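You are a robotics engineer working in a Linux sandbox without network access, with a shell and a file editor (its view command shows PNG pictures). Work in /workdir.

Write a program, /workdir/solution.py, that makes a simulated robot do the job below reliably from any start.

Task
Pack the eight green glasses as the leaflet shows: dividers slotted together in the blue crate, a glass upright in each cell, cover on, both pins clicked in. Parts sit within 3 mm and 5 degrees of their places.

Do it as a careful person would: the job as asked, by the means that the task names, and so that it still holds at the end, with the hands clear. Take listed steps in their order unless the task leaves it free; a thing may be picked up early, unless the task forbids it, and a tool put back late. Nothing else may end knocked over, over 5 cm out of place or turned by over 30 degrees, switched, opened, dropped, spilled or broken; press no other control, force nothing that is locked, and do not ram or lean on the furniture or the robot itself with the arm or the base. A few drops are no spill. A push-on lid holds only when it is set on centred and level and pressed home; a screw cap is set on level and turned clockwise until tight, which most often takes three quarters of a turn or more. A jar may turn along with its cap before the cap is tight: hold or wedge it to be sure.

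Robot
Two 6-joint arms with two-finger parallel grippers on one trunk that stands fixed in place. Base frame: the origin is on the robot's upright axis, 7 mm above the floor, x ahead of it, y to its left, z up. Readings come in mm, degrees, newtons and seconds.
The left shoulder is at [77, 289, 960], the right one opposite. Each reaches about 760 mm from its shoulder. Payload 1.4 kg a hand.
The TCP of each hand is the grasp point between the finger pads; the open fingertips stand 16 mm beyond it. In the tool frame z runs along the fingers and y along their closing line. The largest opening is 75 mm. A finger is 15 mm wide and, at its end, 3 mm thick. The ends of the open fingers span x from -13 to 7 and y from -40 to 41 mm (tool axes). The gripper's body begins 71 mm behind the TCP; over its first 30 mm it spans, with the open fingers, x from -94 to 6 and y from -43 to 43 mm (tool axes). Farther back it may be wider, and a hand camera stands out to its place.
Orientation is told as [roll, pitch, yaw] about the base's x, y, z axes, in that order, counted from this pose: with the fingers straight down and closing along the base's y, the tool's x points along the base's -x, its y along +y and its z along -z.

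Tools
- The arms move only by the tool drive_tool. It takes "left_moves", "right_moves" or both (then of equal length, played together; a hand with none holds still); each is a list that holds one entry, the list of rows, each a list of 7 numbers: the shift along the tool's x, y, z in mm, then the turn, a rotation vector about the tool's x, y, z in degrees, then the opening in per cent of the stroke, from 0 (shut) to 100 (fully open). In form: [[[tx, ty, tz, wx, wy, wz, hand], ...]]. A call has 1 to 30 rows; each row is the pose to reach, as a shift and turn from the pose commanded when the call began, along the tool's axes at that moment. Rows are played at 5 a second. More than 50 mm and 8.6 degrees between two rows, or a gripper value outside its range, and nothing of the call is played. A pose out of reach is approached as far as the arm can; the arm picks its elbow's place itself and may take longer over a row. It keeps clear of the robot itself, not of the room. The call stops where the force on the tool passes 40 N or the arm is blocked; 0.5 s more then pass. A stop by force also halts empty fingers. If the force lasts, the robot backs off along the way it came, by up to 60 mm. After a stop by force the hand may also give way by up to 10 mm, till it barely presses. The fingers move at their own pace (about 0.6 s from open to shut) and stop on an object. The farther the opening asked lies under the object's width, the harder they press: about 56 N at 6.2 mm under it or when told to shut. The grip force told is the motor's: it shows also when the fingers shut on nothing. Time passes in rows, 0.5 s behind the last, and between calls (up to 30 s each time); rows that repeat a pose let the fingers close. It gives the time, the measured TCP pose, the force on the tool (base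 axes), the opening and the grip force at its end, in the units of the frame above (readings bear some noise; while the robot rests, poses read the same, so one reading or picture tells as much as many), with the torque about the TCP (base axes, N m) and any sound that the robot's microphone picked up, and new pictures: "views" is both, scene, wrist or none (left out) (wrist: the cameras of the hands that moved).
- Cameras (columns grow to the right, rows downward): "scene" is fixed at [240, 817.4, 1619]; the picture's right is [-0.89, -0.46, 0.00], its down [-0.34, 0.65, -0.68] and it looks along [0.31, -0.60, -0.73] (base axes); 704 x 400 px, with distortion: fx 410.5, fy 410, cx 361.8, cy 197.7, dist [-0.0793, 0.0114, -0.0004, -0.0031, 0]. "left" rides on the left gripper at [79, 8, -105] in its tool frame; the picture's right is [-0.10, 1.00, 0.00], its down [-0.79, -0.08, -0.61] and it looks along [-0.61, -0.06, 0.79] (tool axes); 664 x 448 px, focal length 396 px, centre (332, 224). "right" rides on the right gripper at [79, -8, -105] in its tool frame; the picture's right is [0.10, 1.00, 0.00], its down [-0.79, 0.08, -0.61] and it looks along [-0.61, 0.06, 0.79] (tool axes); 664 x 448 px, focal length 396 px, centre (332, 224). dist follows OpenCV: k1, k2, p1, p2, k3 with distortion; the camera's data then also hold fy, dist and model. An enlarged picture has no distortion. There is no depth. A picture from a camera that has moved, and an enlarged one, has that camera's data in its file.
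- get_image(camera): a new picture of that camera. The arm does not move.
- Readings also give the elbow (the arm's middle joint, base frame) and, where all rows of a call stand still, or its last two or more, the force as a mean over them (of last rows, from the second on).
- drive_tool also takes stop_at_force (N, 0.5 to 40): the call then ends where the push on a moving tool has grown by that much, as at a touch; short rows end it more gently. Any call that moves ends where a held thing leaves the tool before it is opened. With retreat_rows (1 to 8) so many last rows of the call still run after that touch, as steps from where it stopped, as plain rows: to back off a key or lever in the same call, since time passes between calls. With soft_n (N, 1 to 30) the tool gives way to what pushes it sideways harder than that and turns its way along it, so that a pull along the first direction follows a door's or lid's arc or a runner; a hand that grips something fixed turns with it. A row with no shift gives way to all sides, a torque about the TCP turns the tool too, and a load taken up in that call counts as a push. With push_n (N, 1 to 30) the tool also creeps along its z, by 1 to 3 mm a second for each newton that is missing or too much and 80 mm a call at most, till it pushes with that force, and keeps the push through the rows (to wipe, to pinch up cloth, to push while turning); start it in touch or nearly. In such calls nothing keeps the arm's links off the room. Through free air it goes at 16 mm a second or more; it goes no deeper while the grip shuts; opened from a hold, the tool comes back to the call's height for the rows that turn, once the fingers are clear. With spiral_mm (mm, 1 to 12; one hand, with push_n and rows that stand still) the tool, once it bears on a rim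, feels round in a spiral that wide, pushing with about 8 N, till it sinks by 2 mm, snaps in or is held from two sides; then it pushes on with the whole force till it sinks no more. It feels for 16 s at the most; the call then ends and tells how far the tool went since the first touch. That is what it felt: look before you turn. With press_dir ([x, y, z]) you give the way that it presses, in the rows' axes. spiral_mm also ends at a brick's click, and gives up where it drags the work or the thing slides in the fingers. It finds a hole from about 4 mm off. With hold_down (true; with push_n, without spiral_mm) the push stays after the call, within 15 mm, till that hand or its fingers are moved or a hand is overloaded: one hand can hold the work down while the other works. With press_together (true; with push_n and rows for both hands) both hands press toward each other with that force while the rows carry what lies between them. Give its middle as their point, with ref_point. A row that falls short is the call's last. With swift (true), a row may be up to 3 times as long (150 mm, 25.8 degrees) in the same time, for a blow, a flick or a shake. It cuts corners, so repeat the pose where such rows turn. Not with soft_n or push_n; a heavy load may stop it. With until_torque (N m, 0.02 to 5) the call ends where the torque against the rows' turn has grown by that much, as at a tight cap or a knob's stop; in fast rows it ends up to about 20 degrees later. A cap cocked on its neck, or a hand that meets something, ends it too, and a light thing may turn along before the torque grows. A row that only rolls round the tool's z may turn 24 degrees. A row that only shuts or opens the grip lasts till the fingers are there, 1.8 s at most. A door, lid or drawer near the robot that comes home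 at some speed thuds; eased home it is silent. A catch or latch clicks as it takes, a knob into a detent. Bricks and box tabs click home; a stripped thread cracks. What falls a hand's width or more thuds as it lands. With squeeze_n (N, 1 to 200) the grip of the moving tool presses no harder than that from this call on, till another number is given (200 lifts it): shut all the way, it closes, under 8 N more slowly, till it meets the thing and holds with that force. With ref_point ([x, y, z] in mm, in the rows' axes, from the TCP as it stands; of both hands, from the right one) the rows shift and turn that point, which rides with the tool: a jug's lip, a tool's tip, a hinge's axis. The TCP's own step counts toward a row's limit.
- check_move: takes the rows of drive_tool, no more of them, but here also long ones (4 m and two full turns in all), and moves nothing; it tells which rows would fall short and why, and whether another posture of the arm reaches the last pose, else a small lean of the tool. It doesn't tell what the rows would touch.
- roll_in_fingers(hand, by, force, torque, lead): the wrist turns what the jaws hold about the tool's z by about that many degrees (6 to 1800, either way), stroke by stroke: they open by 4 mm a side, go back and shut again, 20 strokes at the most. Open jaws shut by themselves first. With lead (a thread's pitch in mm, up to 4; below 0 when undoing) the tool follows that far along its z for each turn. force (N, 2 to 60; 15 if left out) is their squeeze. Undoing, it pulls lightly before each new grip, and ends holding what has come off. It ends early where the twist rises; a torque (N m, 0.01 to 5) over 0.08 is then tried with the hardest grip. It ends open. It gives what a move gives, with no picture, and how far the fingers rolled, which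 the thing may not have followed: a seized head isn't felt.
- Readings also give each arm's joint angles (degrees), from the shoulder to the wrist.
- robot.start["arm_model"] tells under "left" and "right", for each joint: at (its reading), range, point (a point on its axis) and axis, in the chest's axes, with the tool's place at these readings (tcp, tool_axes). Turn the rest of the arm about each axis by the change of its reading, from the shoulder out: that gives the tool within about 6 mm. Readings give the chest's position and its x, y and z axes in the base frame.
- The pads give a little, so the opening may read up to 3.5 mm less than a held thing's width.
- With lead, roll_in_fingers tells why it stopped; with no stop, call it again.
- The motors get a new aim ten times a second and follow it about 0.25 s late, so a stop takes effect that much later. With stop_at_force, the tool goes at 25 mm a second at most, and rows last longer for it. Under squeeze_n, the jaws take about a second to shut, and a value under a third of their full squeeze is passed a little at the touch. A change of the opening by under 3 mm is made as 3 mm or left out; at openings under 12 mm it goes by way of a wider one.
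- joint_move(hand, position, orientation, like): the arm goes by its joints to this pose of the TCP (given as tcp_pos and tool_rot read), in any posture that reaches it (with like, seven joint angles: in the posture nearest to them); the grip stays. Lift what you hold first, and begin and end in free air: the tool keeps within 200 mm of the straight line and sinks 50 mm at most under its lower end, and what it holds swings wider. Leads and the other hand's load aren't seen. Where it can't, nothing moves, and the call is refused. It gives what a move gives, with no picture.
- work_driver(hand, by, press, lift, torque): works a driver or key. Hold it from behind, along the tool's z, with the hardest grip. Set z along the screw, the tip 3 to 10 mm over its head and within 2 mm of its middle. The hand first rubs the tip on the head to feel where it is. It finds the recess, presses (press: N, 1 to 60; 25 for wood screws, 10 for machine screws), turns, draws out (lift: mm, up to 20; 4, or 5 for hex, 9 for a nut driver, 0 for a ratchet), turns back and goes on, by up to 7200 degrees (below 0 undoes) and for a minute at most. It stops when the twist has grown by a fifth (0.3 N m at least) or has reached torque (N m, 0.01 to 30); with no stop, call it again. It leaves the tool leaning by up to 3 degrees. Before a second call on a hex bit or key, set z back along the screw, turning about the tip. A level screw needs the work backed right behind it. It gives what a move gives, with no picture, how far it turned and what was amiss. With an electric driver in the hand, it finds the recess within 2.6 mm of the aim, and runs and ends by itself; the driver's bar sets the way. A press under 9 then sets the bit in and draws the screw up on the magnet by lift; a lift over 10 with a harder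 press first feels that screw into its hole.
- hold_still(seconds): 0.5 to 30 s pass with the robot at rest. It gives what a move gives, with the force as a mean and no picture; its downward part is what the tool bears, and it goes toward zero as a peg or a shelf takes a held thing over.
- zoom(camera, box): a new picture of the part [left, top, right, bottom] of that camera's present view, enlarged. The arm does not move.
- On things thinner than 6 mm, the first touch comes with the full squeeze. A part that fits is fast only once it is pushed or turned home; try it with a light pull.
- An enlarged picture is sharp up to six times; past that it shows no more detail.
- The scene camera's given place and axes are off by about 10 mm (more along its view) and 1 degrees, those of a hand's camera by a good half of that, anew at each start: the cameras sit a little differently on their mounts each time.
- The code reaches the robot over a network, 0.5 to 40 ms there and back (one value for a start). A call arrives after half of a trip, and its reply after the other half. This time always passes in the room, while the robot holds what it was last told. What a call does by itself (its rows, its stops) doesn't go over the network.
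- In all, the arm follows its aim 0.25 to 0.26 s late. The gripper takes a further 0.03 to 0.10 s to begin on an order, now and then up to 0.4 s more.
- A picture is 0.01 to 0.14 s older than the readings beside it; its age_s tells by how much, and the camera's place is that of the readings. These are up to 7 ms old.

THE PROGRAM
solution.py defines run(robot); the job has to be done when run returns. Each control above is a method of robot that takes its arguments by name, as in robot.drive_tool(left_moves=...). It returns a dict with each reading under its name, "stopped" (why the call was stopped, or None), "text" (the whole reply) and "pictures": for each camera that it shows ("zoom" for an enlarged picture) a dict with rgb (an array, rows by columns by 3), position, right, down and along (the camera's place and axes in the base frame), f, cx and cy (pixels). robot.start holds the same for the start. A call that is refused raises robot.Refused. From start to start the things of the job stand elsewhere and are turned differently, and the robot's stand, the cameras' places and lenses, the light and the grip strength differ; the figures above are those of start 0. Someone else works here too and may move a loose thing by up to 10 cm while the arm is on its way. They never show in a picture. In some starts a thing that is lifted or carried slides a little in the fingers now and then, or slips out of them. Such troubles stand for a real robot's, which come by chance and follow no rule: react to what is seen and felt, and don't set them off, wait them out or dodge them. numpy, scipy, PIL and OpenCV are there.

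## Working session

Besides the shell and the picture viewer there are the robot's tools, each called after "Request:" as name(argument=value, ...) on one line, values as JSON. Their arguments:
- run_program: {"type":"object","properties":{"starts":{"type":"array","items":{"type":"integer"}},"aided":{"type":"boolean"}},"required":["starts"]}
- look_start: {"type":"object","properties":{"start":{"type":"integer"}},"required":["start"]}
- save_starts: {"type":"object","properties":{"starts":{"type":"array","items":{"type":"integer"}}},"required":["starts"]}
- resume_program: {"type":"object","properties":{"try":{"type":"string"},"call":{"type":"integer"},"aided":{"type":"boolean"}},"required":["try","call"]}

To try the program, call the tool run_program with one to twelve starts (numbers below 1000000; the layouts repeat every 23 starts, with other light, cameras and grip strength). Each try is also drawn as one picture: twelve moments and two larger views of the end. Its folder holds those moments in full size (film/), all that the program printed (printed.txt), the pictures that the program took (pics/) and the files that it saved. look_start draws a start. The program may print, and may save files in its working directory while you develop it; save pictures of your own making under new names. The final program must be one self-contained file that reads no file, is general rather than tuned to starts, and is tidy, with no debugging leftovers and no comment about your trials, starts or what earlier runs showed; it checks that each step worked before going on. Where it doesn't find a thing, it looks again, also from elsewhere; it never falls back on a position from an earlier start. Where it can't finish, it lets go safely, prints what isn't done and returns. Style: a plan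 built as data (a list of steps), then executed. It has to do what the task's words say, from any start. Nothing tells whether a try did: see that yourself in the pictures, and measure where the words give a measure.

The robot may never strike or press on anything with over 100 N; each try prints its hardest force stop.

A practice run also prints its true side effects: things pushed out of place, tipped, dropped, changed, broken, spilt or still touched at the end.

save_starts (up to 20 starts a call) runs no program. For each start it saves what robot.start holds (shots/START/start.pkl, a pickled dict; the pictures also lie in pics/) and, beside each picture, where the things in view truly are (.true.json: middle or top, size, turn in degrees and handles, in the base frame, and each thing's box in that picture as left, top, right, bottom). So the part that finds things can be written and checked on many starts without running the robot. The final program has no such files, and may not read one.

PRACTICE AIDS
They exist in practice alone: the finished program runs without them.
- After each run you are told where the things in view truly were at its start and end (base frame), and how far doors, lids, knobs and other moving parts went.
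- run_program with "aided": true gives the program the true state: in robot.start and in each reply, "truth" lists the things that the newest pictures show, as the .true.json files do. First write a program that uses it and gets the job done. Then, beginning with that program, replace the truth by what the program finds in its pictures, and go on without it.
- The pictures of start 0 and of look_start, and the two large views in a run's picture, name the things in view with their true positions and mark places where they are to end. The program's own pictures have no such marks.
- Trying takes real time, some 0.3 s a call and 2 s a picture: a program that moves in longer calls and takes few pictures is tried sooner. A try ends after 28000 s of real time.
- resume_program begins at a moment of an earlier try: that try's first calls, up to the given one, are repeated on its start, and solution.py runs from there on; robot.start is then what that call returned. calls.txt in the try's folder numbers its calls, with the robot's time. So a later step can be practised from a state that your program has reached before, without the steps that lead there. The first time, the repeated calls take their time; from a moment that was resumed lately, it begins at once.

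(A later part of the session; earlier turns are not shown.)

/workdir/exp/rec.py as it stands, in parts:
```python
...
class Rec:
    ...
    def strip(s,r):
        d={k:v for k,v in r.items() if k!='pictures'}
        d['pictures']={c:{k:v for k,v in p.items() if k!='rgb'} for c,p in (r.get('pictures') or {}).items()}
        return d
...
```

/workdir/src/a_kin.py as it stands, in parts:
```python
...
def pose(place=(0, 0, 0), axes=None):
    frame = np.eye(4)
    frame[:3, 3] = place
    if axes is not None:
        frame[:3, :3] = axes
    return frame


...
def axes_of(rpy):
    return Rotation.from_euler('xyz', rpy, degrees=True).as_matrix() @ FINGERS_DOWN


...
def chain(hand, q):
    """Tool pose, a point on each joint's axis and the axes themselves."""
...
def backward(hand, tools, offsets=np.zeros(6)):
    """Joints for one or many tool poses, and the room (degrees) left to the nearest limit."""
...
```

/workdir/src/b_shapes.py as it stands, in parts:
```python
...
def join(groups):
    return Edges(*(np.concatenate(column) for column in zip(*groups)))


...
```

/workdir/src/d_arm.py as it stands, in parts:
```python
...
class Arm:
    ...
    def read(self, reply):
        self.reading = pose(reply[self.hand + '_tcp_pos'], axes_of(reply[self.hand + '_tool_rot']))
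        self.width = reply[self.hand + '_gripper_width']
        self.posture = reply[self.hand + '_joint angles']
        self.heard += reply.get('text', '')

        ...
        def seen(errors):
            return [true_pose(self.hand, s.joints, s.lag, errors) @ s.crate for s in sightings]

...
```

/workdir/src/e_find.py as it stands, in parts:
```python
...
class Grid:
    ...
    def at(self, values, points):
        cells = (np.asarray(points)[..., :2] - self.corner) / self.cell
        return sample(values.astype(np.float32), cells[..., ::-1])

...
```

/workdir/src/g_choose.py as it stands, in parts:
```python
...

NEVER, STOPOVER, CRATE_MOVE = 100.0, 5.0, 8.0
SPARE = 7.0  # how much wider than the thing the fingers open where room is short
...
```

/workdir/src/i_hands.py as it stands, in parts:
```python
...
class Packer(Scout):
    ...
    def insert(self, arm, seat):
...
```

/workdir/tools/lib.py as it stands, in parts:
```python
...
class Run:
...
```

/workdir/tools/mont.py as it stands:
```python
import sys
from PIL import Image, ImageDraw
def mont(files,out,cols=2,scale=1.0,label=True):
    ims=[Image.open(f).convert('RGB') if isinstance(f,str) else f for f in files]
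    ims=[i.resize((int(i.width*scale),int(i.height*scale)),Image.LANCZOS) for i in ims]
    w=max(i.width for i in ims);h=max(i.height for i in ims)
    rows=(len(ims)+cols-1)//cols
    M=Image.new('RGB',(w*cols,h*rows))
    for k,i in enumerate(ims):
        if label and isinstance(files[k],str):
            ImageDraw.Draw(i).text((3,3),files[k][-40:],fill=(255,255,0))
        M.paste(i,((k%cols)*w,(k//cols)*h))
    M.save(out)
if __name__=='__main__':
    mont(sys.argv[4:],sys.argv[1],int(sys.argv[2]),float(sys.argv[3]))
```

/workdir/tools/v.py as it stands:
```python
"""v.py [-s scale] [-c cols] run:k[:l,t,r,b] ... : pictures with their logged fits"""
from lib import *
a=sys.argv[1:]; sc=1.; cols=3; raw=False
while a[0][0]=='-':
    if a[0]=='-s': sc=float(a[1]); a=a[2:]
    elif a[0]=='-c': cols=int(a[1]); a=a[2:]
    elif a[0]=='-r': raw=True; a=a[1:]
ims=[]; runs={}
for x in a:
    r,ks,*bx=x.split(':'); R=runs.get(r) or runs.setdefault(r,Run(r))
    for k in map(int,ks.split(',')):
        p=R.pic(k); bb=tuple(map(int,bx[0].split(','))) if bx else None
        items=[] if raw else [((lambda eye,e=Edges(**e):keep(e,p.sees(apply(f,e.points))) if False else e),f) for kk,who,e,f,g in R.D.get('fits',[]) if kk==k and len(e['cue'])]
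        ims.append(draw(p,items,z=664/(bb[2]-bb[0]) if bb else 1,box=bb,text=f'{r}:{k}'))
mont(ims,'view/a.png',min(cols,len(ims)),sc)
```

```bash
cd /workdir; python3 tools/s.py 019; for s in 0 2 5; do grep -A8 "TAKE" runs/019_start$s/out.txt | cut -c1-170 | grep -v "^ "; done; grep -A200 "CARRY pin 2" runs/019_start12/out.txt | grep -v "fit see_held" | cut -c1-150 | tail -62
```

```text
0: 131821 Lcr0 <<c90p38 <run_path>.Trouble: the fingers missed the crate>> [169s p38 cpu 20]
2: 131821 Lcr0 <<c95p40 <run_path>.Trouble: the crate is not between the fingers>> [187s p40 cpu 27]
3: 131821 Llo5.!.!.!.!.!.!.!.!.!.!.!.!.!.!.!.! <<c298p74 the long divider does not go into its seat>> <<c298p74 <run_path>.Trouble: the long divider does not go into its seat>> [385s p75 cpu 21]
4: 131821 Llo5. Lsh0. Lsh1. Lsh10. Lgl4. Lgl18. Rgl20. Rgl20. Lgl25. Rgl35. <<c429p116 the glass does not show in its seat>> Lgl30.... <<c615p180 None left hand out of reach, approached as far as the arm can: row 8 (row 8: the arm would meet the robot's body; >>!. <<c633p183 None left hand out of reach, approached as far as the arm can: row 6 (row 6: the arm would meet the robot's body; >>!. <<c646p185 None left hand out of reach, approached as far as the arm can: row 6 (row 6: the arm would meet the robot's body; >>!. <<c659p187 None left hand out of reach, approached as far as the arm can: row 5 (row 5: the arm would meet the robot's body; >>!. <<c675p189 None left hand out of reach, approached as far as the arm can: row 3 (row 3: the arm would meet the robot's body; >>!. <<c697p192 None left hand out of reach, approached as far as the arm can: row 4 (row 4: the arm would meet the robot's body; >>! <<c703p194 None left hand out of reach, approached as far as the arm can: row 3 (row 3: the arm would meet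 the robot's body; >> <<c704p194 REFUSED joint_move it found no way there; nothing moved>> <<c705p194 None left hand out of reach, approached as far as the arm can: row 3 (row 3: the arm would meet the robot's body; >> <<c706p194 REFUSED joint_move it found no way there; nothing moved>> <<c707p194 None left hand out of reach, approached as far as the arm can: row 2 (row 2: the arm would meet the robot's body; >> <<c708p194 REFUSED joint_move it found no way there; nothing moved>> <<c709p194 None left hand out of reach, approached as far as the arm can: row 3 (row 3: the arm would meet the robot's body; >> <<c710p194 REFUSED joint_move it found no way there; nothing moved>> <<c711p194 None left hand out of reach, approached as far as the arm can: row 2 (row 2: the arm would meet the robot's body; >> <<c712p194 REFUSED joint_move it found no way there; nothing moved>> <<c713p194 None left hand out of reach, approached as far as the arm can: row 2 (row 2: the arm would meet the robot's body; >> <<c714p194 REFUSED joint_move it found no way there; nothing moved>> <<c715p194 None left hand out of reach, approached as far as the arm can: row 2 (row 2: the arm would meet the robot's body; >> <<c716p194 REFUSED joint_move it found no way there; nothing moved>> <<c717p194 None left hand out of reach, approached as far as the arm can: row 5 (row 5: the arm would meet the robot's body; >> <<c718p194 REFUSED joint_move it found no way there; nothing moved>>. <<c724p195 None left hand out of reach, approached as far as the arm can: row 4 (row 4: the arm would meet the robot's body; >> <<c725p195 REFUSED joint_move it found no way there; nothing moved>> <<c726p195 None left hand out of reach, approached as far as the arm can: row 3 (row 3: the arm would meet the robot's body; >> <<c727p195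 REFUSED joint_move it found no way there; nothing moved>> <<c728p195 None left hand out of reach, approached as far as the arm can: row 2 (row 2: the arm would meet the robot's body; >> <<c729p195 REFUSED joint_move it found no way there; nothing moved>> <<c730p195 None left hand out of reach, approached as far as the arm can: row 2 (row 2: the arm would meet the robot's body; >> <<c731p195 REFUSED joint_move it found no way there; nothing moved>> <<c732p195 None left hand out of reach, approached as far as the arm can: row 2 (row 2: the arm would meet the robot's body; >> <<c733p195 REFUSED joint_move it found no way there; nothing moved>> <<c734p195 None left hand out of reach, approached as far as the arm can: row 6 (row 6: the arm would meet the robot's body; >> <<c735p195 REFUSED joint_move it found no way there; nothing moved>>. <<c739p196 None left hand out of reach, approached as far as the arm can: row 2 (row 2: the arm would meet the robot's body; >> <<c740p196 REFUSED joint_move it found no way there; nothing moved>> <<c741p196 None left hand out of reach, approached as far as the arm can: row 2 (row 2: the arm would meet the robot's body; >> <<c742p196 REFUSED joint_move it found no way there; nothing moved>> <<c743p196 None left hand out of reach, approached as far as the arm can: row 3 (row 3: the arm would meet the robot's body; >> <<c744p196 REFUSED joint_move it found no way there; nothing moved>> <<c745p196 None left hand out of reach, approached as far as the arm can: row 2 (row 2: the arm would meet the robot's body; >> <<c746p196 REFUSED joint_move it found no way there; nothing moved>> <<c747p196 None left hand out of reach, approached as far as the arm can: row 2 (row 2: the arm would meet the robot's body; >> <<c748p196 REFUSED joint_move it found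 no way there; nothing moved>> <<c749p196 None left hand out of reach, approached as far as the arm can: row 2 (row 2: the arm would meet the robot's body; >> <<c750p196 REFUSED joint_move it found no way there; nothing moved>> <<c751p196 None left hand out of reach, approached as far as the arm can: row 2 (row 2: the arm would meet the robot's body; >> <<c752p196 REFUSED joint_move it found no way there; nothing moved>> <<c753p196 None left hand out of reach, approached as far as the arm can: row 4 (row 4: the arm would meet the robot's body; >> <<c754p196 REFUSED joint_move it found no way there; nothing moved>>. <<c765p197 None left hand out of reach, approached as far as the arm can: row 2 (row 2: the arm would meet the robot's body; >> <<c768p198 None left hand out of reach, approached as far as the arm can: row 3 (row 3: the arm would meet the robot's body; >> <<c770p198 None left hand out of reach, approached as far as the arm can: row 2 (row 2: the arm would meet the robot's body; >> <<c772p198 None left hand out of reach, approached as far as the arm can: row 2 (row 2: the arm would meet the robot's body; >> <<c774p198 None left hand out of reach, approached as far as the arm can: row 2 (row 2: the arm would meet the robot's body; >> <<c776p198 None left hand out of reach, approached as far as the arm can: row 2 (row 2: the arm would meet the robot's body; >> <<c778p198 None left hand out of reach, approached as far as the arm can: row 2 (row 2: the arm would meet the robot's body; >> <<c779p198 REFUSED joint_move it found no way there; nothing moved>> <<c780p198 None left hand out of reach, approached as far as the arm can: row 2 (row 2: the arm would meet the robot's body; >> <<c781p198 REFUSED joint_move it found no way there; nothing moved>> <<c782p198 None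 left hand out of reach, approached as far as the arm can: row 5 (row 5: the arm would meet the robot's body; >> <<c783p198 REFUSED joint_move it found no way there; nothing moved>>. <<c785p198 None left hand out of reach, approached as far as the arm can: row 3 (row 3: the arm would meet the robot's body; >> <<c786p198 REFUSED joint_move it found no way there; nothing moved>> <<c788p199 None left hand out of reach, approached as far as the arm can: row 2 (row 2: the arm would meet the robot's body; >> <<c789p199 REFUSED joint_move it found no way there; nothing moved>> <<c790p199 None left hand out of reach, approached as far as the arm can: row 2 (row 2: the arm would meet the robot's body; >> <<c791p199 REFUSED joint_move it found no way there; nothing moved>> <<c792p199 None left hand out of reach, approached as far as the arm can: row 2 (row 2: the arm would meet the robot's body; >> <<c793p199 REFUSED joint_move it found no way there; nothing moved>> <<c794p199 None left hand out of reach, approached as far as the arm can: row 2 (row 2: the arm would meet the robot's body; >> <<c795p199 REFUSED joint_move it found no way there; nothing moved>> <<c796p199 None left hand out of reach, approached as far as the arm can: row 2 (row 2: the arm would meet the robot's body; >> <<c797p199 REFUSED joint_move it found no way there; nothing moved>> <<c798p199 None left hand out of reach, approached as far as the arm can: row 2 (row 2: the arm would meet the robot's body; >> <<c799p199 REFUSED joint_move it found no way there; nothing moved>> <<c800p199 None left hand out of reach, approached as far as the arm can: row 2 (row 2: the arm would meet the robot's body; >> <<c801p199 REFUSED joint_move it found no way there; nothing moved>> <<c802p199 None left hand out of reach, approached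 as far as the arm can: row 5 (row 5: the arm would meet the robot's body; >> <<c803p199 REFUSED joint_move it found no way there; nothing moved>>. <<c805p199 None left hand out of reach, approached as far as the arm can: row 3 (row 3: the arm would meet the robot's body; >> <<c806p199 REFUSED joint_move it found no way there; nothing moved>> <<c809p200 None left hand out of reach, approached as far as the arm can: row 4 (row 4: the arm would meet the robot's body; >> <<c810p200 REFUSED joint_move it found no way there; nothing moved>> <<c811p200 None left hand out of reach, approached as far as the arm can: row 3 (row 3: the arm would meet the robot's body; >> <<c812p200 REFUSED joint_move it found no way there; nothing moved>> <<c813p200 None left hand out of reach, approached as far as the arm can: row 2 (row 2: the arm would meet the robot's body; >> <<c814p200 REFUSED joint_move it found no way there; nothing moved>> <<c815p200 None left hand out of reach, approached as far as the arm can: row 2 (row 2: the arm would meet the robot's body; >> <<c816p200 REFUSED joint_move it found no way there; nothing moved>> <<c817p200 None left hand out of reach, approached as far as the arm can: row 2 (row 2: the arm would meet the robot's body; >> <<c818p200 REFUSED joint_move it found no way there; nothing moved>> <<c819p200 None left hand out of reach, approached as far as the arm can: row 2 (row 2: the arm would meet the robot's body; >> <<c820p200 REFUSED joint_move it found no way there; nothing moved>>. <<c823p200 None left hand out of reach, approached as far as the arm can: row 4 (row 4: the arm would meet the robot's body; >> <<c824p200 REFUSED joint_move it found no way there; nothing moved>> <<c826p201 None left hand out of reach, approached as far as the arm can: row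 2 (row 2: the arm would meet the robot's body; >> <<c827p201 REFUSED joint_move it found no way there; nothing moved>> <<c828p201 None left hand out of reach, approached as far as the arm can: row 2 (row 2: the arm would meet the robot's body; >> <<c829p201 REFUSED joint_move it found no way there; nothing moved>> <<c830p201 None left hand out of reach, approached as far as the arm can: row 2 (row 2: the arm would meet the robot's body; >> <<c831p201 REFUSED joint_move it found no way there; nothing moved>> <<c832p201 None left hand out of reach, approached as far as the arm can: row 2 (row 2: the arm would meet the robot's body; >> <<c833p201 REFUSED joint_move it found no way there; nothing moved>> <<c834p201 None left hand out of reach, approached as far as the arm can: row 2 (row 2: the arm would meet the robot's body; >> <<c835p201 REFUSED joint_move it found no way there; nothing moved>> <<c836p201 None left hand out of reach, approached as far as the arm can: row 2 (row 2: the arm would meet the robot's body; >> <<c837p201 REFUSED joint_move it found no way there; nothing moved>> <<c838p201 None left hand out of reach, approached as far as the arm can: row 2 (row 2: the arm would meet the robot's body; >> <<c839p201 REFUSED joint_move it found no way there; nothing moved>> <<c840p201 None left hand out of reach, approached as far as the arm can: row 4 (row 4: the arm would meet the robot's body; >> <<c841p201 REFUSED joint_move it found no way there; nothing moved>>. <<c841p201 the glass does not go into its seat>> <<c841p201 <run_path>.Trouble: the glass does not go into its seat>> [1029s p202 cpu 47]
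5: 131821 Lcr0 <<c91p37 <run_path>.Trouble: the fingers missed the crate>> [181s p37 cpu 24]
10: 131821 Llo5. Lsh0. Lsh10. Lsh15. Rgl10. Rgl15. Rgl10. Rgl6. Rgl15. Rgl20. Rgl25. Rgl25. Lco15. Rpi50> Lpi41.. <<c535p139 None the left forearm leant on something, up to 13 N>> <<c536p139 None the left forearm leant on something, up to 15 N>> <<c537p139 None the left forearm leant on something, up to 15 N>> <<c538p139 None the left forearm leant on something, up to 14 N>> <<c539p139 None the left forearm leant on something, up to 17 N>> <<c540p139 None the left forearm leant on something, up to 15 N>> <<c541p139 None the left forearm leant on something, up to 17 N>> <<c542p139 None the left forearm leant on something, up to 22 N>>. <<c543p139 None the left forearm leant on something, up to 22 N>> <<c544p139 None left hand out of reach, approached as far as the arm can: row 1 (row 1: joint 4 at its end (1 is at the shoul>> <<c545p139 None the left forearm leant on something, up to 10 N>>... <<c576p144 None the left forearm leant on something, up to 13 N>> <<c577p144 None the left forearm leant on something, up to 15 N>> <<c578p144 None the left forearm leant on something, up to 16 N>> <<c579p144 None the left forearm leant on something, up to 16 N>> <<c580p144 None the left forearm leant on something, up to 17 N>> <<c581p144 None the left forearm leant on something, up to 18 N>> <<c582p144 None the left forearm leant on something, up to 17 N>> <<c583p144 None the left forearm leant on something, up to 24 N>>. <<c584p144 None the left forearm leant on something, up to 24 N>> <<c585p144 None the left forearm leant on something, up to 15 N>> <<c587p145 None left hand out of reach, approached as far as the arm can: row 4 (row 4: joint 4 at its end (1 is at the shoul>> <<c588p145 None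 the left forearm leant on something, up to 11 N>> <<c589p145 None left hand out of reach, approached as far as the arm can: row 3 (row 3: joint 4 at its end (1 is at the shoul>> <<c590p145 None the left forearm leant on something, up to 8 N>> <<c591p145 None left hand out of reach, approached as far as the arm can: row 3 (row 3: joint 4 at its end (1 is at the shoul>> <<c592p145 None the left forearm leant on something, up to 9 N>> <<c593p145 None left hand out of reach, approached as far as the arm can: row 3 (row 3: joint 4 at its end (1 is at the shoul>> <<c594p145 None the left forearm leant on something, up to 10 N>> <<c595p145 None left hand out of reach, approached as far as the arm can: row 4 (row 4: joint 4 at its end (1 is at the shoul>> <<c596p145 None the left forearm leant on something, up to 10 N>> <<c597p145 None left hand out of reach, approached as far as the arm can: row 5 (row 5: joint 4 at its end (1 is at the shoul>> <<c598p145 None the left forearm leant on something, up to 17 N>> <<c599p145 None the left forearm leant on something, up to 20 N>> <<c600p145 None left hand out of reach, approached as far as the arm can: row 7 (row 7: joint 4 at its end (1 is at the shoul>> <<c601p145 None the left forearm leant on something, up to 13 N>>. <<c602p145 None the left forearm leant on something, up to 13 N>> <<c603p145 None the left forearm leant on something, up to 13 N>> <<c611p147 None the left forearm leant on something, up to 5 N>> <<c613p147 None the left forearm leant on something, up to 4 N>> <<c614p147 None the left forearm leant on something, up to 5 N>> <<c615p147 None the left forearm leant on something, up to 4 N>> <<c616p147 None the left forearm leant on something, up to 5 N>> <<c617p147 None the left forearm leant on something, up to 12 N>>.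 <<c618p147 None the left forearm leant on something, up to 12 N>>....... <<c678p155 the pin does not go into its seat>> <<c678p155 <run_path>.Trouble: the pin does not go into its seat>> [899s p156 cpu 39]
12: 131821 Llo5. Lsh10. Lsh10. Lsh15. Rgl10 <<c208p66 the glass is not where it was>> Rgl15. Rgl15. Lgl20. Rgl20. Rgl25. Rgl25. Lgl35. Rgl35. Lco10.. Rpi0..! <<c541p139 None heard: snap>>!!! Rpi12 <<c552p142 None right hand out of reach, approached as far as the arm can: row 5 (row 5: the arm would meet the robot's body;>>> Lpi32.!!!! loc [884s p157 cpu 44]
14: 131821 Llo5. Lsh10. Lsh10. Lsh10. Lgl10. Lgl25. Rgl25. Rgl30. Lgl35 <<c357p102 the glass is not where it was>> Rgl35. Rgl40. Rgl40. Rgl45 <<c477p132 the glass is not where it was>> Rgl45.. Lco5. <<c557p149 no hand can take the pin to its place>> Rpi1> Lpi34......!!!!.!!!!.!!!! <<c686p175 the pin does not show in its seat>> Rpi2> Rpi33..! <<c753p190 None heard: snap>>!!! <<c765p194 the pin does not show in its seat>> <<c767p194 no hand can take the pin to its place>> <<c775p196 None left hand out of reach, approached as far as the arm can: row 4 (row 4: joint 4 at its end (1 is at the shoul>> Lpi15 <<c792p200 None heard: pop>> loc <<c795p202 the crate is not to be seen>> <<c795p202 <run_path>.Trouble: the crate is not to be seen>> [1188s p211 cpu 51]
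[84 158s p36] TAKE left crate [486.6  71.2 756.1] tilt 0 lean 0 cost 0.5 grip 3
[86 162s p37]   fit see_crate 0.97 226 [-0.3 -0.   0.  -0.1  0.2 -0. ]
[90 167s p38]   fit see_crate 0.96 78 [-0.   0.6  0.1 -0.   0.   0. ]
Traceback (most recent call last):
[89 178s p38] TAKE left crate [440.8  22.1 769.9] tilt 0 lean 0 cost 0.4 grip 3
[91 183s p39]   fit see_crate 0.92 205 [-0.1 -0.3 -0.3 -0.1  0.  -0. ]
[95 187s p40]   fit see_crate 0.04 3 [-0.   0.4 -0.3 -0.  -0.  -0. ]
Traceback (most recent call last):
[85 169s p35] TAKE left crate [431.1 -35.9 758.4] tilt 0 lean 0 cost 0.3 grip 3
[87 174s p36]   fit see_crate 0.85 187 [ 0.3 -0.3 -0.1 -0.2  0.1  0.1]
[91 178s p37]   fit see_crate 0.71 51 [ 0.7 -0.6  0.3  0.1 -0.1 -0.1]
Traceback (most recent call last):
[508 733s p132] CARRY pin 2 call 508 cpu 39
[511 741s p133] TAKE right pin [ 348.4 -345.9  771.4] tilt 0 lean 0 cost 3.5 grip 18
[513 745s p134]   fit see_thing 0.99 72 [-2.   1.   0.5  0.5  0.7  0. ]
[517 749s p135]   fit see_thing 0.85 78 [ 0.3  0.6  0.4  0.3  0.5 -0. ]
[522 755s p136] see_held -> width 19.2 true-est [ 0.5 -2.2  1.2] yaw 0.6 tilt 1/0.6
[522 755s p136] take -> width 19.2 lag [-0.2 -0.4 -0.4  0.4  0.  -0.2]
[524 758s p137] see_held -> width 19.2 true-est [-0.8 -2.6  2.7] yaw 0.6 tilt 1/1.1
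[524 758s p137]   fit see_crate 0.94 113 [ 1.6  2.6 -0.3  0.1 -0.3  0.1]
[529 764s p138] see_held -> width 19.2 true-est [2.8 0.2 1.4] yaw 1.0 tilt 1/0.5
[529 764s p138]   fit see_crate 0.64 45 [-0.2 -1.   0.3 -0.1  0.1 -0.1]
[531 766s p138] offer -> False (0, 0, 0) 13.6
[534 768s p139] see_held -> width 19.2 true-est [2.6 0.7 1.3] yaw 1.2 tilt 1/1.0
[534 768s p139]   fit see_crate 0.78 58 [-0.9  0.2  0.2 -0.1  0.3 -0.3]
[537 771s p139] offer -> True (0, 0, 0) 8.0
[539 774s p139] press -> 6 [ 469.2 -100.3  808.4] [-2.5, -1.5, 4.2]
[540 775s p139] press -> 12 [ 468.9 -100.4  805.7] [-1.4, -0.8, 11.6]
[541 777s p139] TEXT drive_tool None heard: snap
[541 777s p139] press -> 18 [ 468.5 -101.5  799.9] [0.1, -0.2, 16.1]
[542 778s p139] press -> 24 [ 466.9 -101.8  797.4] [0.2, -2.1, 23.6]
[543 780s p139] press -> 30 [ 464.7 -102.1  791.9] [0.4, -0.2, 28.5]
[544 780s p140] see_held -> width 19.2 true-est [ 3.9 -5.2 13. ] yaw 1.1 tilt 0/1.3
[544 780s p140] push_home -> True -13.2
[549 786s p141]   fit in_seat 0.73 49 [-0.4  1.3 -0.7  0.1  0.1  0. ]
[549 786s p141] insert -> TRUE [array([ 0.7, -0.9,  0. ,  0. ])]
[549 786s p141] CARRY pin 1 call 549 cpu 41
[551 789s p142] TAKE right pin [ 261.7 -354.4  756.3] tilt 78 lean 12 cost 4.5 grip 24
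[552 793s p142] TEXT drive_tool None right hand out of reach, approached as far as the arm can: row 5 (row 5: the arm would meet the robot's body; sho
[554 793s p143]   fit see_thing 0.91 103 [ 2.5  0.5  0.5  0.5 -7.9 -0. ]
[558 798s p144]   fit see_thing 0.84 89 [ 1.2  0.3 -0.7 -0.  -0.9 -0. ]
[562 803s p145] see_held -> width 17.3 true-est [3.4 0.3 1.7] yaw -3.7 tilt 87/86.2
[562 803s p145] take -> width 17.3 lag [-0.1 -0.2 -0.5  0.3 -0.1 -0.1]
[562 803s p145] SET_DOWN [322.5 -37.1 752.3]
[564 807s p146] see_held -> width 17.3 true-est [0.4 1.3 1.3] yaw -5.6 tilt 88/86.6
[569 814s p146] CARRY pin 1 call 569 cpu 43
[572 824s p147] TAKE left pin [309.4 -21.1 750.2] tilt 77 lean 32 cost 3.5 grip 8
[574 829s p148]   fit see_thing 0.99 91 [ 1.7  1.  -0.7  0.1 -9.6  0. ]
[578 834s p149]   fit see_thing 0.90 53 [ 0.9  0.8  0.1 -0.  -0.8 -0. ]
[584 841s p150] see_held -> width 19.2 true-est [3.1 1.4 1.1] yaw -19.1 tilt 87/87.7
[584 841s p150] take -> width 19.2 lag [ 0.  -0.3 -0.2 -0.   0.2  0. ]
[586 846s p151] see_held -> width 19.2 true-est [-0.7 -0.4  3.3] yaw 11.3 tilt 1/0.5
[586 846s p151]   fit see_crate 0.92 96 [ 2.3 -0.7 -0.1 -1.   0.1  0.8]
[590 850s p152] see_held -> width 19.2 true-est [1.2 2.  2.2] yaw 12.1 tilt 1/0.2
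[590 850s p152]   fit see_crate 0.76 79 [-0.2  0.1  0.2 -0.   0.2 -0.1]
[592 853s p152] offer -> True (0, 0, 0) 6.8
[594 856s p152] press -> 6 [498.6 212.8 806.5] [-2.3, -0.8, 6.2]
[595 858s p152] press -> 12 [498.6 213.5 799.7] [-1.6, -1.0, 10.7]
[596 860s p152] press -> 18 [498.5 214.  796.1] [-1.6, -1.4, 16.3]
[597 862s p152] press -> 24 [498.2 215.2 792.6] [3.9, 0.4, 22.6]
[598 865s p152] press -> 30 [496.7 214.7 789.8] [1.9, -0.2, 28.1]
[599 865s p153] see_held -> width 17.3 true-est [ 0.  -0.8 18. ] yaw 10.4 tilt 2/5.1
[599 865s p153] push_home -> True -16.1
[604 872s p154]   fit in_seat 0.91 53 [-1.3 -0.3  0.3  0.5 -0.6  0. ]
[604 872s p154] insert -> TRUE [array([0.3, 1. , 2. , 1. ])]
[604 872s p154] LOCATE_CRATE left
[606 874s p155]   fit see_crate 0.93 222 [-1.6  0.9 -0.1  1.2 -0.3 -0.3]
[606 874s p155] locate_crate -> [484.3  50.6 744.3] 84.75689806404148
[606 874s p155]   fit in_seat 0.93 198 [-0.1 -0.3  0.4 -0.2  0.1  0.1]
[606 874s p155]   fit in_seat 0.00 0 [0. 0. 0. 0. 0. 0.]
[608 876s p156]   fit in_seat 0.18 12 [-0.1  0.8 -0.   0.  -0.   0. ]
[610 878s p157]   fit in_seat 0.98 57 [ 1.1  1.1 -0.2 -0.1 -0.1  0. ]
[610 878s p157]   fit in_seat 0.90 36 [-0.6 -0.6 -0.  -0.  -0.4 -0. ]
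[611 884s p157] cpu 44
```

```bash
cd /workdir && cat > tools/s.py <<'EOF'
"""s.py NNN : short summary of a batch"""
import sys,glob,re
for d in sorted(glob.glob(f'/workdir/runs/{sys.argv[1]}*'),key=lambda d:int(re.findall(r'start(\d+)',d)[0])):
    out=['']; L=open(d+'/out.txt').read().split('\n'); pos=''; seen={}
    def note(t):
        t=re.sub(r'None |, approached as far as the arm can: row.*?: ',' ',t).strip(); key=re.sub(r'[\d.]+','',t)[:40]; seen[key]=seen.get(key,0)+1
        if seen[key]<=2: out.append(f'<{pos} {t[:80]}>')
    for l in L:
        m=re.match(r'\[(\d+) (\d+)s p(-?\d+)\] (.*)',l)
        if not m:
            if l and not l.startswith((' ','Traceback','<run_path>.Trouble')): note(l)
            elif l.startswith('<run'): out.append('FAIL:'+l[19:70])
            continue
        pos=f'c{m[1]}p{m[3]}'; t=m[4]
        if t.startswith('TAKE'): w=t.split(); out.append(w[1][0].upper()+w[2][:2]+re.findall(r'lean (\d+)',t)[0])
        elif t.startswith('offer'): out[-1]+='.'
        elif t.startswith('press') and not t.startswith(('press -> 5','press -> 6')): out[-1]+='!'
        elif t.startswith('LOCATE'): out.append('loc')
        elif t.startswith('SET_DOWN'): out[-1]+='>'
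        elif t.startswith('CRATE_MOVE'):
            c=''.join(re.findall(r"', (\d)",t))
            if c[:5]!='13182': out.append(c)
        elif t.startswith('TEXT'):
            if 'snap' in t: out[-1]+='*'
            else: note(t[16:])
        elif t.startswith(('REFUSED','NOTE')): note(t)
        elif t.startswith('cpu'): out.append(f'[{m[2]}s p{m[3]} {t}]')
    print(d.split('_')[-1][5:]+':',' '.join(out),{k:n for k,n in seen.items() if n>2} or '')
EOF
cat > tools/g.sh <<'EOF'
# g.sh run from to [pattern to drop]: log lines between two calls
awk -v a=$2 -v b=$3 '/^\[[0-9]+ /{n=substr($1,2)+0} n>=a&&n<=b' /workdir/runs/$1/out.txt | grep -v -E "${4:-^ }" | sed -E 's/ +/ /g; s/ [0-9]+s / /' | cut -c1-150
EOF
python3 - <<'EOF'
import sys; sys.path.insert(0,'/workdir/tools')
from lib import *
for s in (0,5):
    R=Run(f'runs/019_start{s}'); print(R.D['calls'][-1][2]['left_gripper_width'])
EOF
sh tools/g.sh 019_start3 80 125; echo; sh tools/g.sh 019_start4 395 430
```

```text
11.4
11.3
[81 p34] CRATE_MOVE call 81 cpu 10 [('long ', 1), ('short', 3), ('cover', 1), ('glass', 8), ('pin', 2), ('pin h', 1)]
[81 p34] crate_move -> None
[81 p34] CARRY long divider 1 call 81 cpu 16
[84 p35] TAKE left long divider [384. 390.9 773.9] tilt 0 lean 5 cost 0.6 grip 37
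[86 p36] fit see_thing 0.81 154 [ 0.4 -0.3 -0.3 0.2 -0. -0.1]
[90 p37] fit see_thing 0.98 123 [-0.6 0.3 -0.2 -0. -0. 0. ]
[95 p38] fit see_held 0.98 45 [-0.1 0.1 -0.4 0.2 -4.6 0.1]
[95 p38] see_held -> width 2.2 true-est [-1.5 0. -1. ] yaw -0.8 tilt 0/4.7
[95 p38] take -> width 2.2 lag [ 0. -0.7 0.1 0. 0.1 0. ]
[97 p39] fit see_held 0.89 41 [ 0.1 0. -0.2 0.4 0.3 0. ]
[97 p39] see_held -> width 2.2 true-est [1.7 1.1 1.2] yaw -0.4 tilt 4/0.7
[97 p39] fit see_crate 0.82 118 [ 0.3 -0.8 -0.2 -0. -0.2 0.2]
[101 p40] fit see_held 0.89 41 [ 0.1 -0. -0.2 0. 0.1 0. ]
[101 p40] see_held -> width 2.2 true-est [ 2.7 -0.5 0.1] yaw 0.1 tilt 4/0.3
[101 p40] fit see_crate 0.89 108 [-0.3 1.2 0. -0. 0.1 -0.2]
[103 p40] offer -> True (0, 0, 0) 31.5
[105 p40] press -> 5 [381. -2. 802.3] [-1.6, 2.0, 5.4]
[106 p40] press -> 12 [380.3 -1.8 800.9] [-0.5, 1.6, 10.6]
[107 p41] fit see_held 0.89 42 [-2.2 0. 0.4 0.1 -0.1 -0.1]
[107 p41] see_held -> width 2.2 true-est [ 5.2 -0.5 5.9] yaw -0.1 tilt 10/1.1
[107 p41] push_home -> False 15.1
[110 p42] fit see_held 0.89 42 [ 0.2 0. -0.4 0. 0.3 0.1]
[110 p42] see_held -> width 2.2 true-est [4.5 0.8 2.2] yaw -0.6 tilt 9/0.3
[110 p42] fit see_crate 0.88 107 [ 0.5 -0.6 -0.1 0.1 0.1 0.1]
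[118 p42] offer -> True (0, 0, 0) 28.8
[120 p42] press -> 5 [382. -1.5 802.3] [-1.0, -0.8, 4.6]
[121 p42] press -> 12 [380.2 -2.2 800.8] [2.1, -2.3, 12.7]
[122 p43] fit see_held 0.89 41 [ 1.3 0. -3.7 -0.1 -0.1 0. ]
[122 p43] see_held -> width 2.2 true-est [ 4.9 -1.2 1.9] yaw 0.3 tilt 10/0.8
[122 p43] push_home -> False 19.1
[125 p44] fit see_held 0.91 42 [-0.6 0. -0.7 -0. -4.1 -0. ]
[125 p44] see_held -> width 2.2 true-est [ 6.1 -0.6 0.5] yaw 0.3 tilt 9/4.2
[125 p44] fit see_crate 0.91 110 [-0. 1. -0.5 0. -0. -0.1]

[395 p110] fit see_thing 0.68 50 [-0.8 -0.1 0. -0.2 -0.1 -0. ]
[403 p111] fit see_held 0.63 36 [-2.7 0.1 0.7 0.1 -1.4 -0.1]
[403 p111] see_held -> width 46.7 true-est [1.3 1.2 0.1] yaw -11.1 tilt 1/1.3
[403 p111] take -> width 46.7 lag [-0.2 -1.1 -0.1 -0.5 -0.2 -0.1]
[405 p112] fit see_held 0.69 38 [ 0.2 0.4 0.4 0.2 -0.4 -0.6]
[405 p112] see_held -> width 46.7 true-est [-0.5 2. 0.8] yaw -11.5 tilt 1/0.6
[405 p112] fit see_crate 0.88 130 [-1.5 -2.1 1.3 -0.1 -0.1 -0.3]
[410 p113] fit see_held 0.53 30 [-0.6 0.2 -0.2 0.3 1. -0.4]
[410 p113] see_held -> width 46.7 true-est [-2.5 1.6 2.2] yaw -11.2 tilt 1/0.5
[410 p113] fit see_crate 0.85 143 [-0.1 -0.7 -0.6 -0. -0. -0. ]
[418 p113] offer -> True (0, 0, 0) 32.2
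[420 p113] press -> 5 [347.2 199.9 801.6] [1.1, 2.3, 4.8]
[420 p113] push_home -> True -1.3
[425 p114] fit in_seat 0.21 10 [ 1.3 -0.1 0.4 0. 0.1 0. ]
[427 p115] fit in_seat 0.12 6 [ 0.6 -0.6 -0.1 0.1 0.1 -0. ]
[429 p116] fit in_seat 0.08 4 [ 0.8 0. -0. -0. 0.1 -0. ]
the glass does not show in its seat
```

```bash
cd /workdir && python3 tools/v.py -s 0.75 4:114,115,116 10:139 14:172,174 && sh tools/g.sh 019_start14 585 690 "fit see_held|^ " | tail -48
```

```text
[614 p162] fit see_crate 0.83 92 [-0.4 0.5 0.8 0.1 0.3 0.1]
[616 p162] offer -> False (0, 0, 0) 13.2
[619 p163] see_held -> width 19.0 true-est [3. 1.5 2.3] yaw -35.9 tilt 6/0.1
[619 p163] fit see_crate 0.72 80 [-0.1 -0.2 0.5 0.1 0. 0. ]
[623 p163] offer -> False (2.5, 0, 0) 13.2
[626 p164] see_held -> width 19.0 true-est [4.6 0.9 2.2] yaw -36.1 tilt 6/11.3
[626 p164] fit see_crate 0.76 84 [ 0.3 -0.1 -0.7 -0. -0.1 -0.2]
[629 p164] offer -> False (-2.5, 0, 0) 13.1
[632 p165] see_held -> width 18.9 true-est [ 6.3 -0.4 4.4] yaw -36.9 tilt 17/1.2
[632 p165] fit see_crate 0.94 117 [-0.6 0.2 0.6 0.2 -0.3 0.3]
[636 p166] see_held -> width 18.9 true-est [3.8 0.3 5.9] yaw -37.1 tilt 18/0.8
[636 p166] fit see_crate 0.63 60 [-0.4 -0.3 -1.1 -0.1 0. -0.2]
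[638 p166] offer -> False (0, 2, 0) 10.5
[641 p167] see_held -> width 18.8 true-est [ 4.5 -0.5 6.5] yaw -37.4 tilt 19/0.4
[641 p167] fit see_crate 0.89 84 [ 0.6 -0.5 0.6 -0. -0. 0.2]
[645 p167] offer -> True (0, -2, 0) 9.1
[647 p167] press -> 6 [357.5 322. 816.7] [0.9, 0.2, 7.4]
[648 p167] press -> 12 [357.1 322.4 816.3] [-0.5, 0.5, 12.9]
[649 p167] press -> 18 [356.8 322.1 815.4] [0.2, 1.4, 17.0]
[650 p167] press -> 24 [356.6 323.1 814.9] [0.2, -0.6, 24.4]
[651 p167] press -> 30 [355.5 323.4 812.7] [-0.3, -0.7, 28.6]
[652 p168] see_held -> width 17.6 true-est [ 2.3 -1.2 12.7] yaw -37.4 tilt 21/1.6
[652 p168] push_home -> False 3.2
[655 p169] see_held -> width 17.6 true-est [ 6.8 -0.8 7.9] yaw -38.1 tilt 22/0.0
[655 p169] fit see_crate 0.91 86 [-0.4 0.2 -0. -0. -0.1 -0.2]
[657 p169] offer -> True (0, 0, 0.8) 7.0
[659 p169] press -> 6 [356.6 321.8 815.9] [-1.8, 0.3, 6.9]
[660 p169] press -> 12 [356.4 322. 815.2] [0.4, 0.9, 12.6]
[661 p169] press -> 18 [356.2 322.6 814.6] [-0.4, 0.5, 19.4]
[662 p169] press -> 24 [355.7 323.3 813.8] [0.3, -0.1, 25.0]
[663 p169] press -> 30 [353.7 323. 811.5] [0.1, -1.2, 29.6]
[664 p170] see_held -> width 17.6 true-est [ 2.6 -2.7 14.3] yaw -38.0 tilt 22/1.6
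[664 p170] push_home -> False 1.5
[667 p171] see_held -> width 17.6 true-est [ 5.5 -1. 9. ] yaw -38.3 tilt 23/0.2
[667 p171] fit see_crate 0.86 83 [ 0.8 -0.8 -0.2 0.1 -0. 0.1]
[670 p171] offer -> True (0, 0, -0.8) 6.9
[672 p171] press -> 6 [356. 322.3 815.8] [0.5, 0.4, 6.8]
[673 p171] press -> 12 [355.6 322.3 815. ] [-0.1, -0.2, 13.0]
[674 p171] press -> 18 [355.2 323.5 814.3] [0.0, -0.4, 18.7]
[675 p171] press -> 24 [354.9 324. 813.5] [-0.5, -0.6, 23.9]
[676 p171] press -> 30 [354. 323.9 811. ] [-0.9, -1.2, 29.1]
[677 p172] see_held -> width 17.6 true-est [ 2.8 -1.8 14.8] yaw -38.6 tilt 22/1.3
[677 p172] push_home -> True 1.0
[682 p173] fit in_seat 0.21 13 [ 1.1 -0. -0.1 0. 0.1 -0. ]
[684 p174] fit in_seat 0.18 12 [ 0.2 0.1 0. 0.1 0. -0. ]
[686 p175] fit in_seat 0.24 15 [-0.8 -2.3 0. 0.1 0. 0. ]
the pin does not show in its seat
[688 p175] CARRY pin 2 call 688 cpu 45
```

View /workdir/view/a.png

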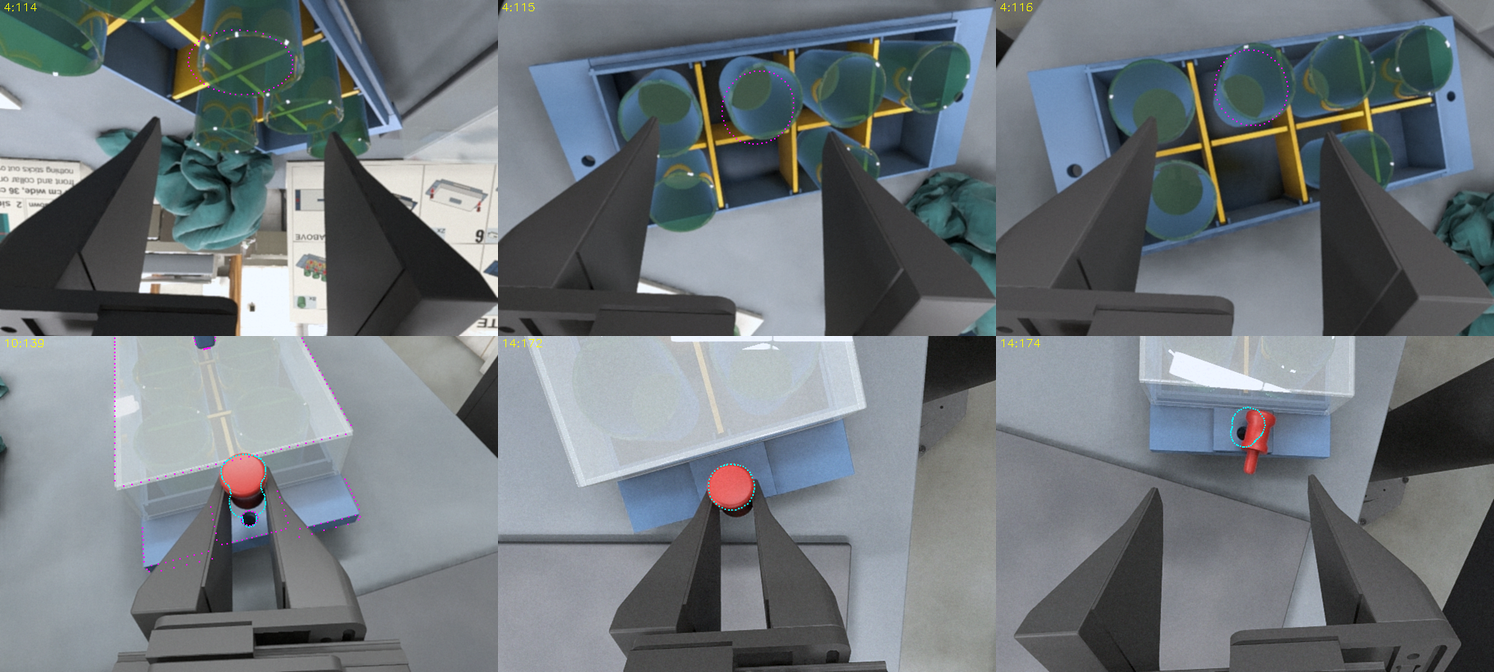

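```bash
cd /workdir && sh tools/g.sh 019_start12 204 214; sh tools/g.sh 019_start14 353 362;  sh tools/g.sh 019_start14 473 482; sh tools/g.sh 019_start14 553 614 "fit see_crate"; cat > tools/q.py <<'EOF'
from lib import *
for s in (4,10,12,14):
    R=Run(f'runs/019_start{s}'); n=0; last=-9
    for i,(name,kw,r) in enumerate(R.D['calls']):
        t=r.get('text','')
        if 'leant' in t or "robot's body" in t:
            h='left' if 'left_moves' in kw else 'right'
            if i-last>8:
                T=pose(r[h+'_tcp_pos'],axes_of(r[h+'_tool_rot'])); q=backward(h,T)[0]; _,at,ax=chain(h,q)
                print(s,i,h,T[:3,3],'z',T[:3,2],'x',T[:3,0],'q',q.round(),'elbow',at[2].round(),'wrist',at[3].round(),'palm',at[4].round(),[l[-70:] for l in t.split('\n') if 'leant' in l or 'body' in l])
            last=i
EOF
python3 tools/q.py; ls runs/019_start10/film
```

```text
[206 p65] TAKE right glass [ 318.4 -283. 784.5] tilt 0 lean 10 cost 1.2 grip 8
[208 p66] fit see_thing 0.05 4 [ 1.2 1.2 0.6 -0.6 0.6 0. ]
the glass is not where it was
[210 p66] CARRY glass 8 call 210 cpu 25
[212 p67] CARRY glass 8 call 212 cpu 26
[214 p68] TAKE right glass [ 417.8 -275.1 784.7] tilt 0 lean 15 cost 1.1 grip 9
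[355 p101] TAKE left glass [541. -50.2 784.1] tilt 0 lean 35 cost 2.6 grip 13
[357 p102] fit see_thing 0.15 10 [5.3 0.9 0.4 0. 0.5 0. ]
the glass is not where it was
[359 p102] CARRY glass 4 call 359 cpu 32
[361 p103] CARRY glass 4 call 361 cpu 32
[473 p130] fit in_seat 0.83 40 [ 0.9 -0.5 0.2 -0.1 0.2 0. ]
[473 p130] insert -> TRUE [array([ 2.2, -2. , 0. , 0. ])]
[473 p130] CARRY glass 1 call 473 cpu 37
[475 p131] TAKE right glass [618.4 -32.5 783.8] tilt 0 lean 45 cost 3.8 grip 15
[477 p132] fit see_thing 0.54 39 [ 1.4 2.9 -0.7 0.1 -0. -0. ]
the glass is not where it was
[479 p132] CARRY glass 1 call 479 cpu 37
[481 p133] TAKE right glass [619. -31.1 782.8] tilt 0 lean 45 cost 3.8 grip 15
[555 p148] fit in_seat 0.89 136 [ 0.8 0.2 -0.6 0.1 0.1 -0.1]
[555 p148] insert -> TRUE [array([-0., 0., 0., 0.])]
[555 p148] CARRY pin 2 call 555 cpu 40
[557 p149] CARRY pin 2 call 557 cpu 40
no hand can take the pin to its place
[563 p150] CARRY pin 2 call 563 cpu 40
[565 p151] TAKE right pin [ 484.9 -137. 756.3] tilt 89 lean 1 cost 0.5 grip 13
[567 p152] fit see_thing 1.00 116 [ 1.1 0.9 2.7 0.2 -0.4 -0. ]
[571 p153] fit see_thing 0.98 109 [ 1. -0.1 -0.3 0. 0.2 0. ]
[575 p154] fit see_held 1.00 59 [-0.3 -0. -1.6 0.1 -0.4 -1.5]
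[575 p154] see_held -> width 19.6 true-est [-1.1 -0.3 3.1] yaw 17.8 tilt 87/89.0
[575 p154] take -> width 19.6 lag [-0. -0.3 -0.4 0.3 0.1 -0. ]
[575 p154] SET_DOWN [374.5 -17.1 752. ]
[577 p155] fit see_held 1.00 58 [ 0.2 -0. -0.4 0. 0.3 -0.1]
[577 p155] see_held -> width 19.6 true-est [-2. -1.6 2.3] yaw -0.5 tilt 86/87.7
[582 p155] CARRY pin 2 call 582 cpu 42
[585 p156] TAKE left pin [363.7 -3.3 750.5] tilt 79 lean 34 cost 3.4 grip 8
[587 p157] fit see_thing 0.95 86 [ 2.1 -0.4 -0.3 -0. -7.4 -0. ]
[591 p158] fit see_thing 0.98 57 [ 1. -0.1 -0.3 -0. -0.8 -0. ]
[601 p159] fit see_held 0.77 23 [-0.7 -0. 1. 0.2 5.3 0.2]
[601 p159] see_held -> width 19.0 true-est [ 1.5 -1.2 2. ] yaw 3.7 tilt 87/82.2
[601 p159] take -> width 19.0 lag [ 0.1 -0.4 -0. -0.1 0.1 0.1]
[603 p160] fit see_held 0.78 25 [-0.1 -0.3 0.4 1. 1. 0.4]
[603 p160] see_held -> width 19.0 true-est [1.9 1.2 3.8] yaw -34.7 tilt 6/1.4
[607 p161] fit see_held 0.88 29 [-0.1 -0.1 0.4 0.2 -0.5 -0.1]
[607 p161] see_held -> width 19.0 true-est [0.9 2.3 3.3] yaw -35.2 tilt 7/0.5
[611 p161] offer -> False (0, 0, 0) 12.9
[614 p162] fit see_held 0.94 31 [ 0.3 -0.1 -0.3 0.1 -0.2 -0.1]
[614 p162] see_held -> width 19.0 true-est [2.9 0.9 2.5] yaw -36.1 tilt 7/0.4
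4 614 left [369.5 184.4 821.5] z [ 0.83  0.06 -0.56] x [-0.55 -0.12 -0.83] q [-31.   8. 158. -36. -29. -27.] elbow [ 108.  271. 1222.] wrist [208. 209. 998.] palm [256. 180. 951.] [" the arm would meet the robot's body; short by 6.0 mm and 1.0 degrees)"]
4 632 left [359.4 190.4 823. ] z [ 0.85  0.09 -0.52] x [-0.51 -0.1  -0.85] q [-33.   7. 162. -41. -33. -26.] elbow [ 104.  271. 1222.] wrist [192. 213. 993.] palm [241. 181. 947.] [" the arm would meet the robot's body; short by 5.0 mm and 1.0 degrees)"]
4 645 left [360.1 176.6 820.8] z [ 0.84  0.04 -0.54] x [-0.54 -0.12 -0.83] q [-34.   8. 160. -39. -30. -28.] elbow [ 106.  269. 1222.] wrist [197. 208. 995.] palm [244. 176. 948.] [" the arm would meet the robot's body; short by 4.0 mm and 1.0 degrees)"]
4 658 left [353.7 176.3 820.5] z [ 0.83  0.04 -0.55] x [-0.54 -0.14 -0.83] q [-35.   6. 161. -37. -31. -29.] elbow [ 101.  272. 1222.] wrist [193. 208. 996.] palm [239. 175. 949.] ["the arm would meet the robot's body; short by 12.0 mm and 2.0 degrees)"]
4 674 left [339.9 190.1 820.4] z [ 0.84  0.08 -0.54] x [-0.53 -0.11 -0.84] q [-36.   4. 164. -37. -33. -29.] elbow [  90.  278. 1223.] wrist [179. 215. 996.] palm [225. 182. 948.] ["the arm would meet the robot's body; short by 10.0 mm and 2.0 degrees)"]
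4 696 left [349.8 177.2 820.6] z [ 0.85 -0.01 -0.52] x [-0.52 -0.18 -0.84] q [-34.   7. 165. -46. -28. -29.] elbow [ 102.  272. 1222.] wrist [181. 220. 988.] palm [231. 187. 945.] [" the arm would meet the robot's body; short by 3.0 mm and 1.0 degrees)"]
4 742 left [315.6 180.4 872. ] z [ 0.82  0.01 -0.57] x [-0.55 -0.24 -0.8 ] q [-38. -21. 163. -11. -30. -38.] elbow [   2.  344. 1207.] wrist [ 159.  224. 1051.] palm [ 203.  190. 1002.] [" the arm would meet the robot's body; short by 6.0 mm and 0.0 degrees)"]
10 534 left [452.9 171.7 851. ] z [-0.08 -0.99 -0.14] x [-0.06 -0.14  0.99] q [  6.  74.  69.  89.  76. -34.] elbow [ 332.  328. 1035.] wrist [528. 348. 877.] palm [470. 342. 832.] ['the left forearm leant on something, up to 13 N']
10 575 left [454.  173.4 852.4] z [-0.07 -0.99 -0.14] x [-0.06 -0.13  0.99] q [  6.  73.  69.  89.  77. -34.] elbow [ 331.  329. 1036.] wrist [526. 350. 878.] palm [469. 344. 832.] ['the left forearm leant on something, up to 13 N']
12 551 right [ 259.9 -364.5  817.4] z [ 0.04  0.19 -0.98] x [0.4  0.9  0.19] q [-38.   6. 142.  37. -10.  75.] elbow [  98. -330. 1222.] wrist [ 240. -440. 1046.] palm [ 235. -436.  972.] [" the arm would meet the robot's body; short by 4.0 mm and 2.0 degrees)"]
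00_0s.png
01_43s.png
02_73s.png
03_112s.png
04_160s.png
05_223s.png
06_280s.png
07_391s.png
08_484s.png
09_667s.png
10_780s.png
11_899s.png
```

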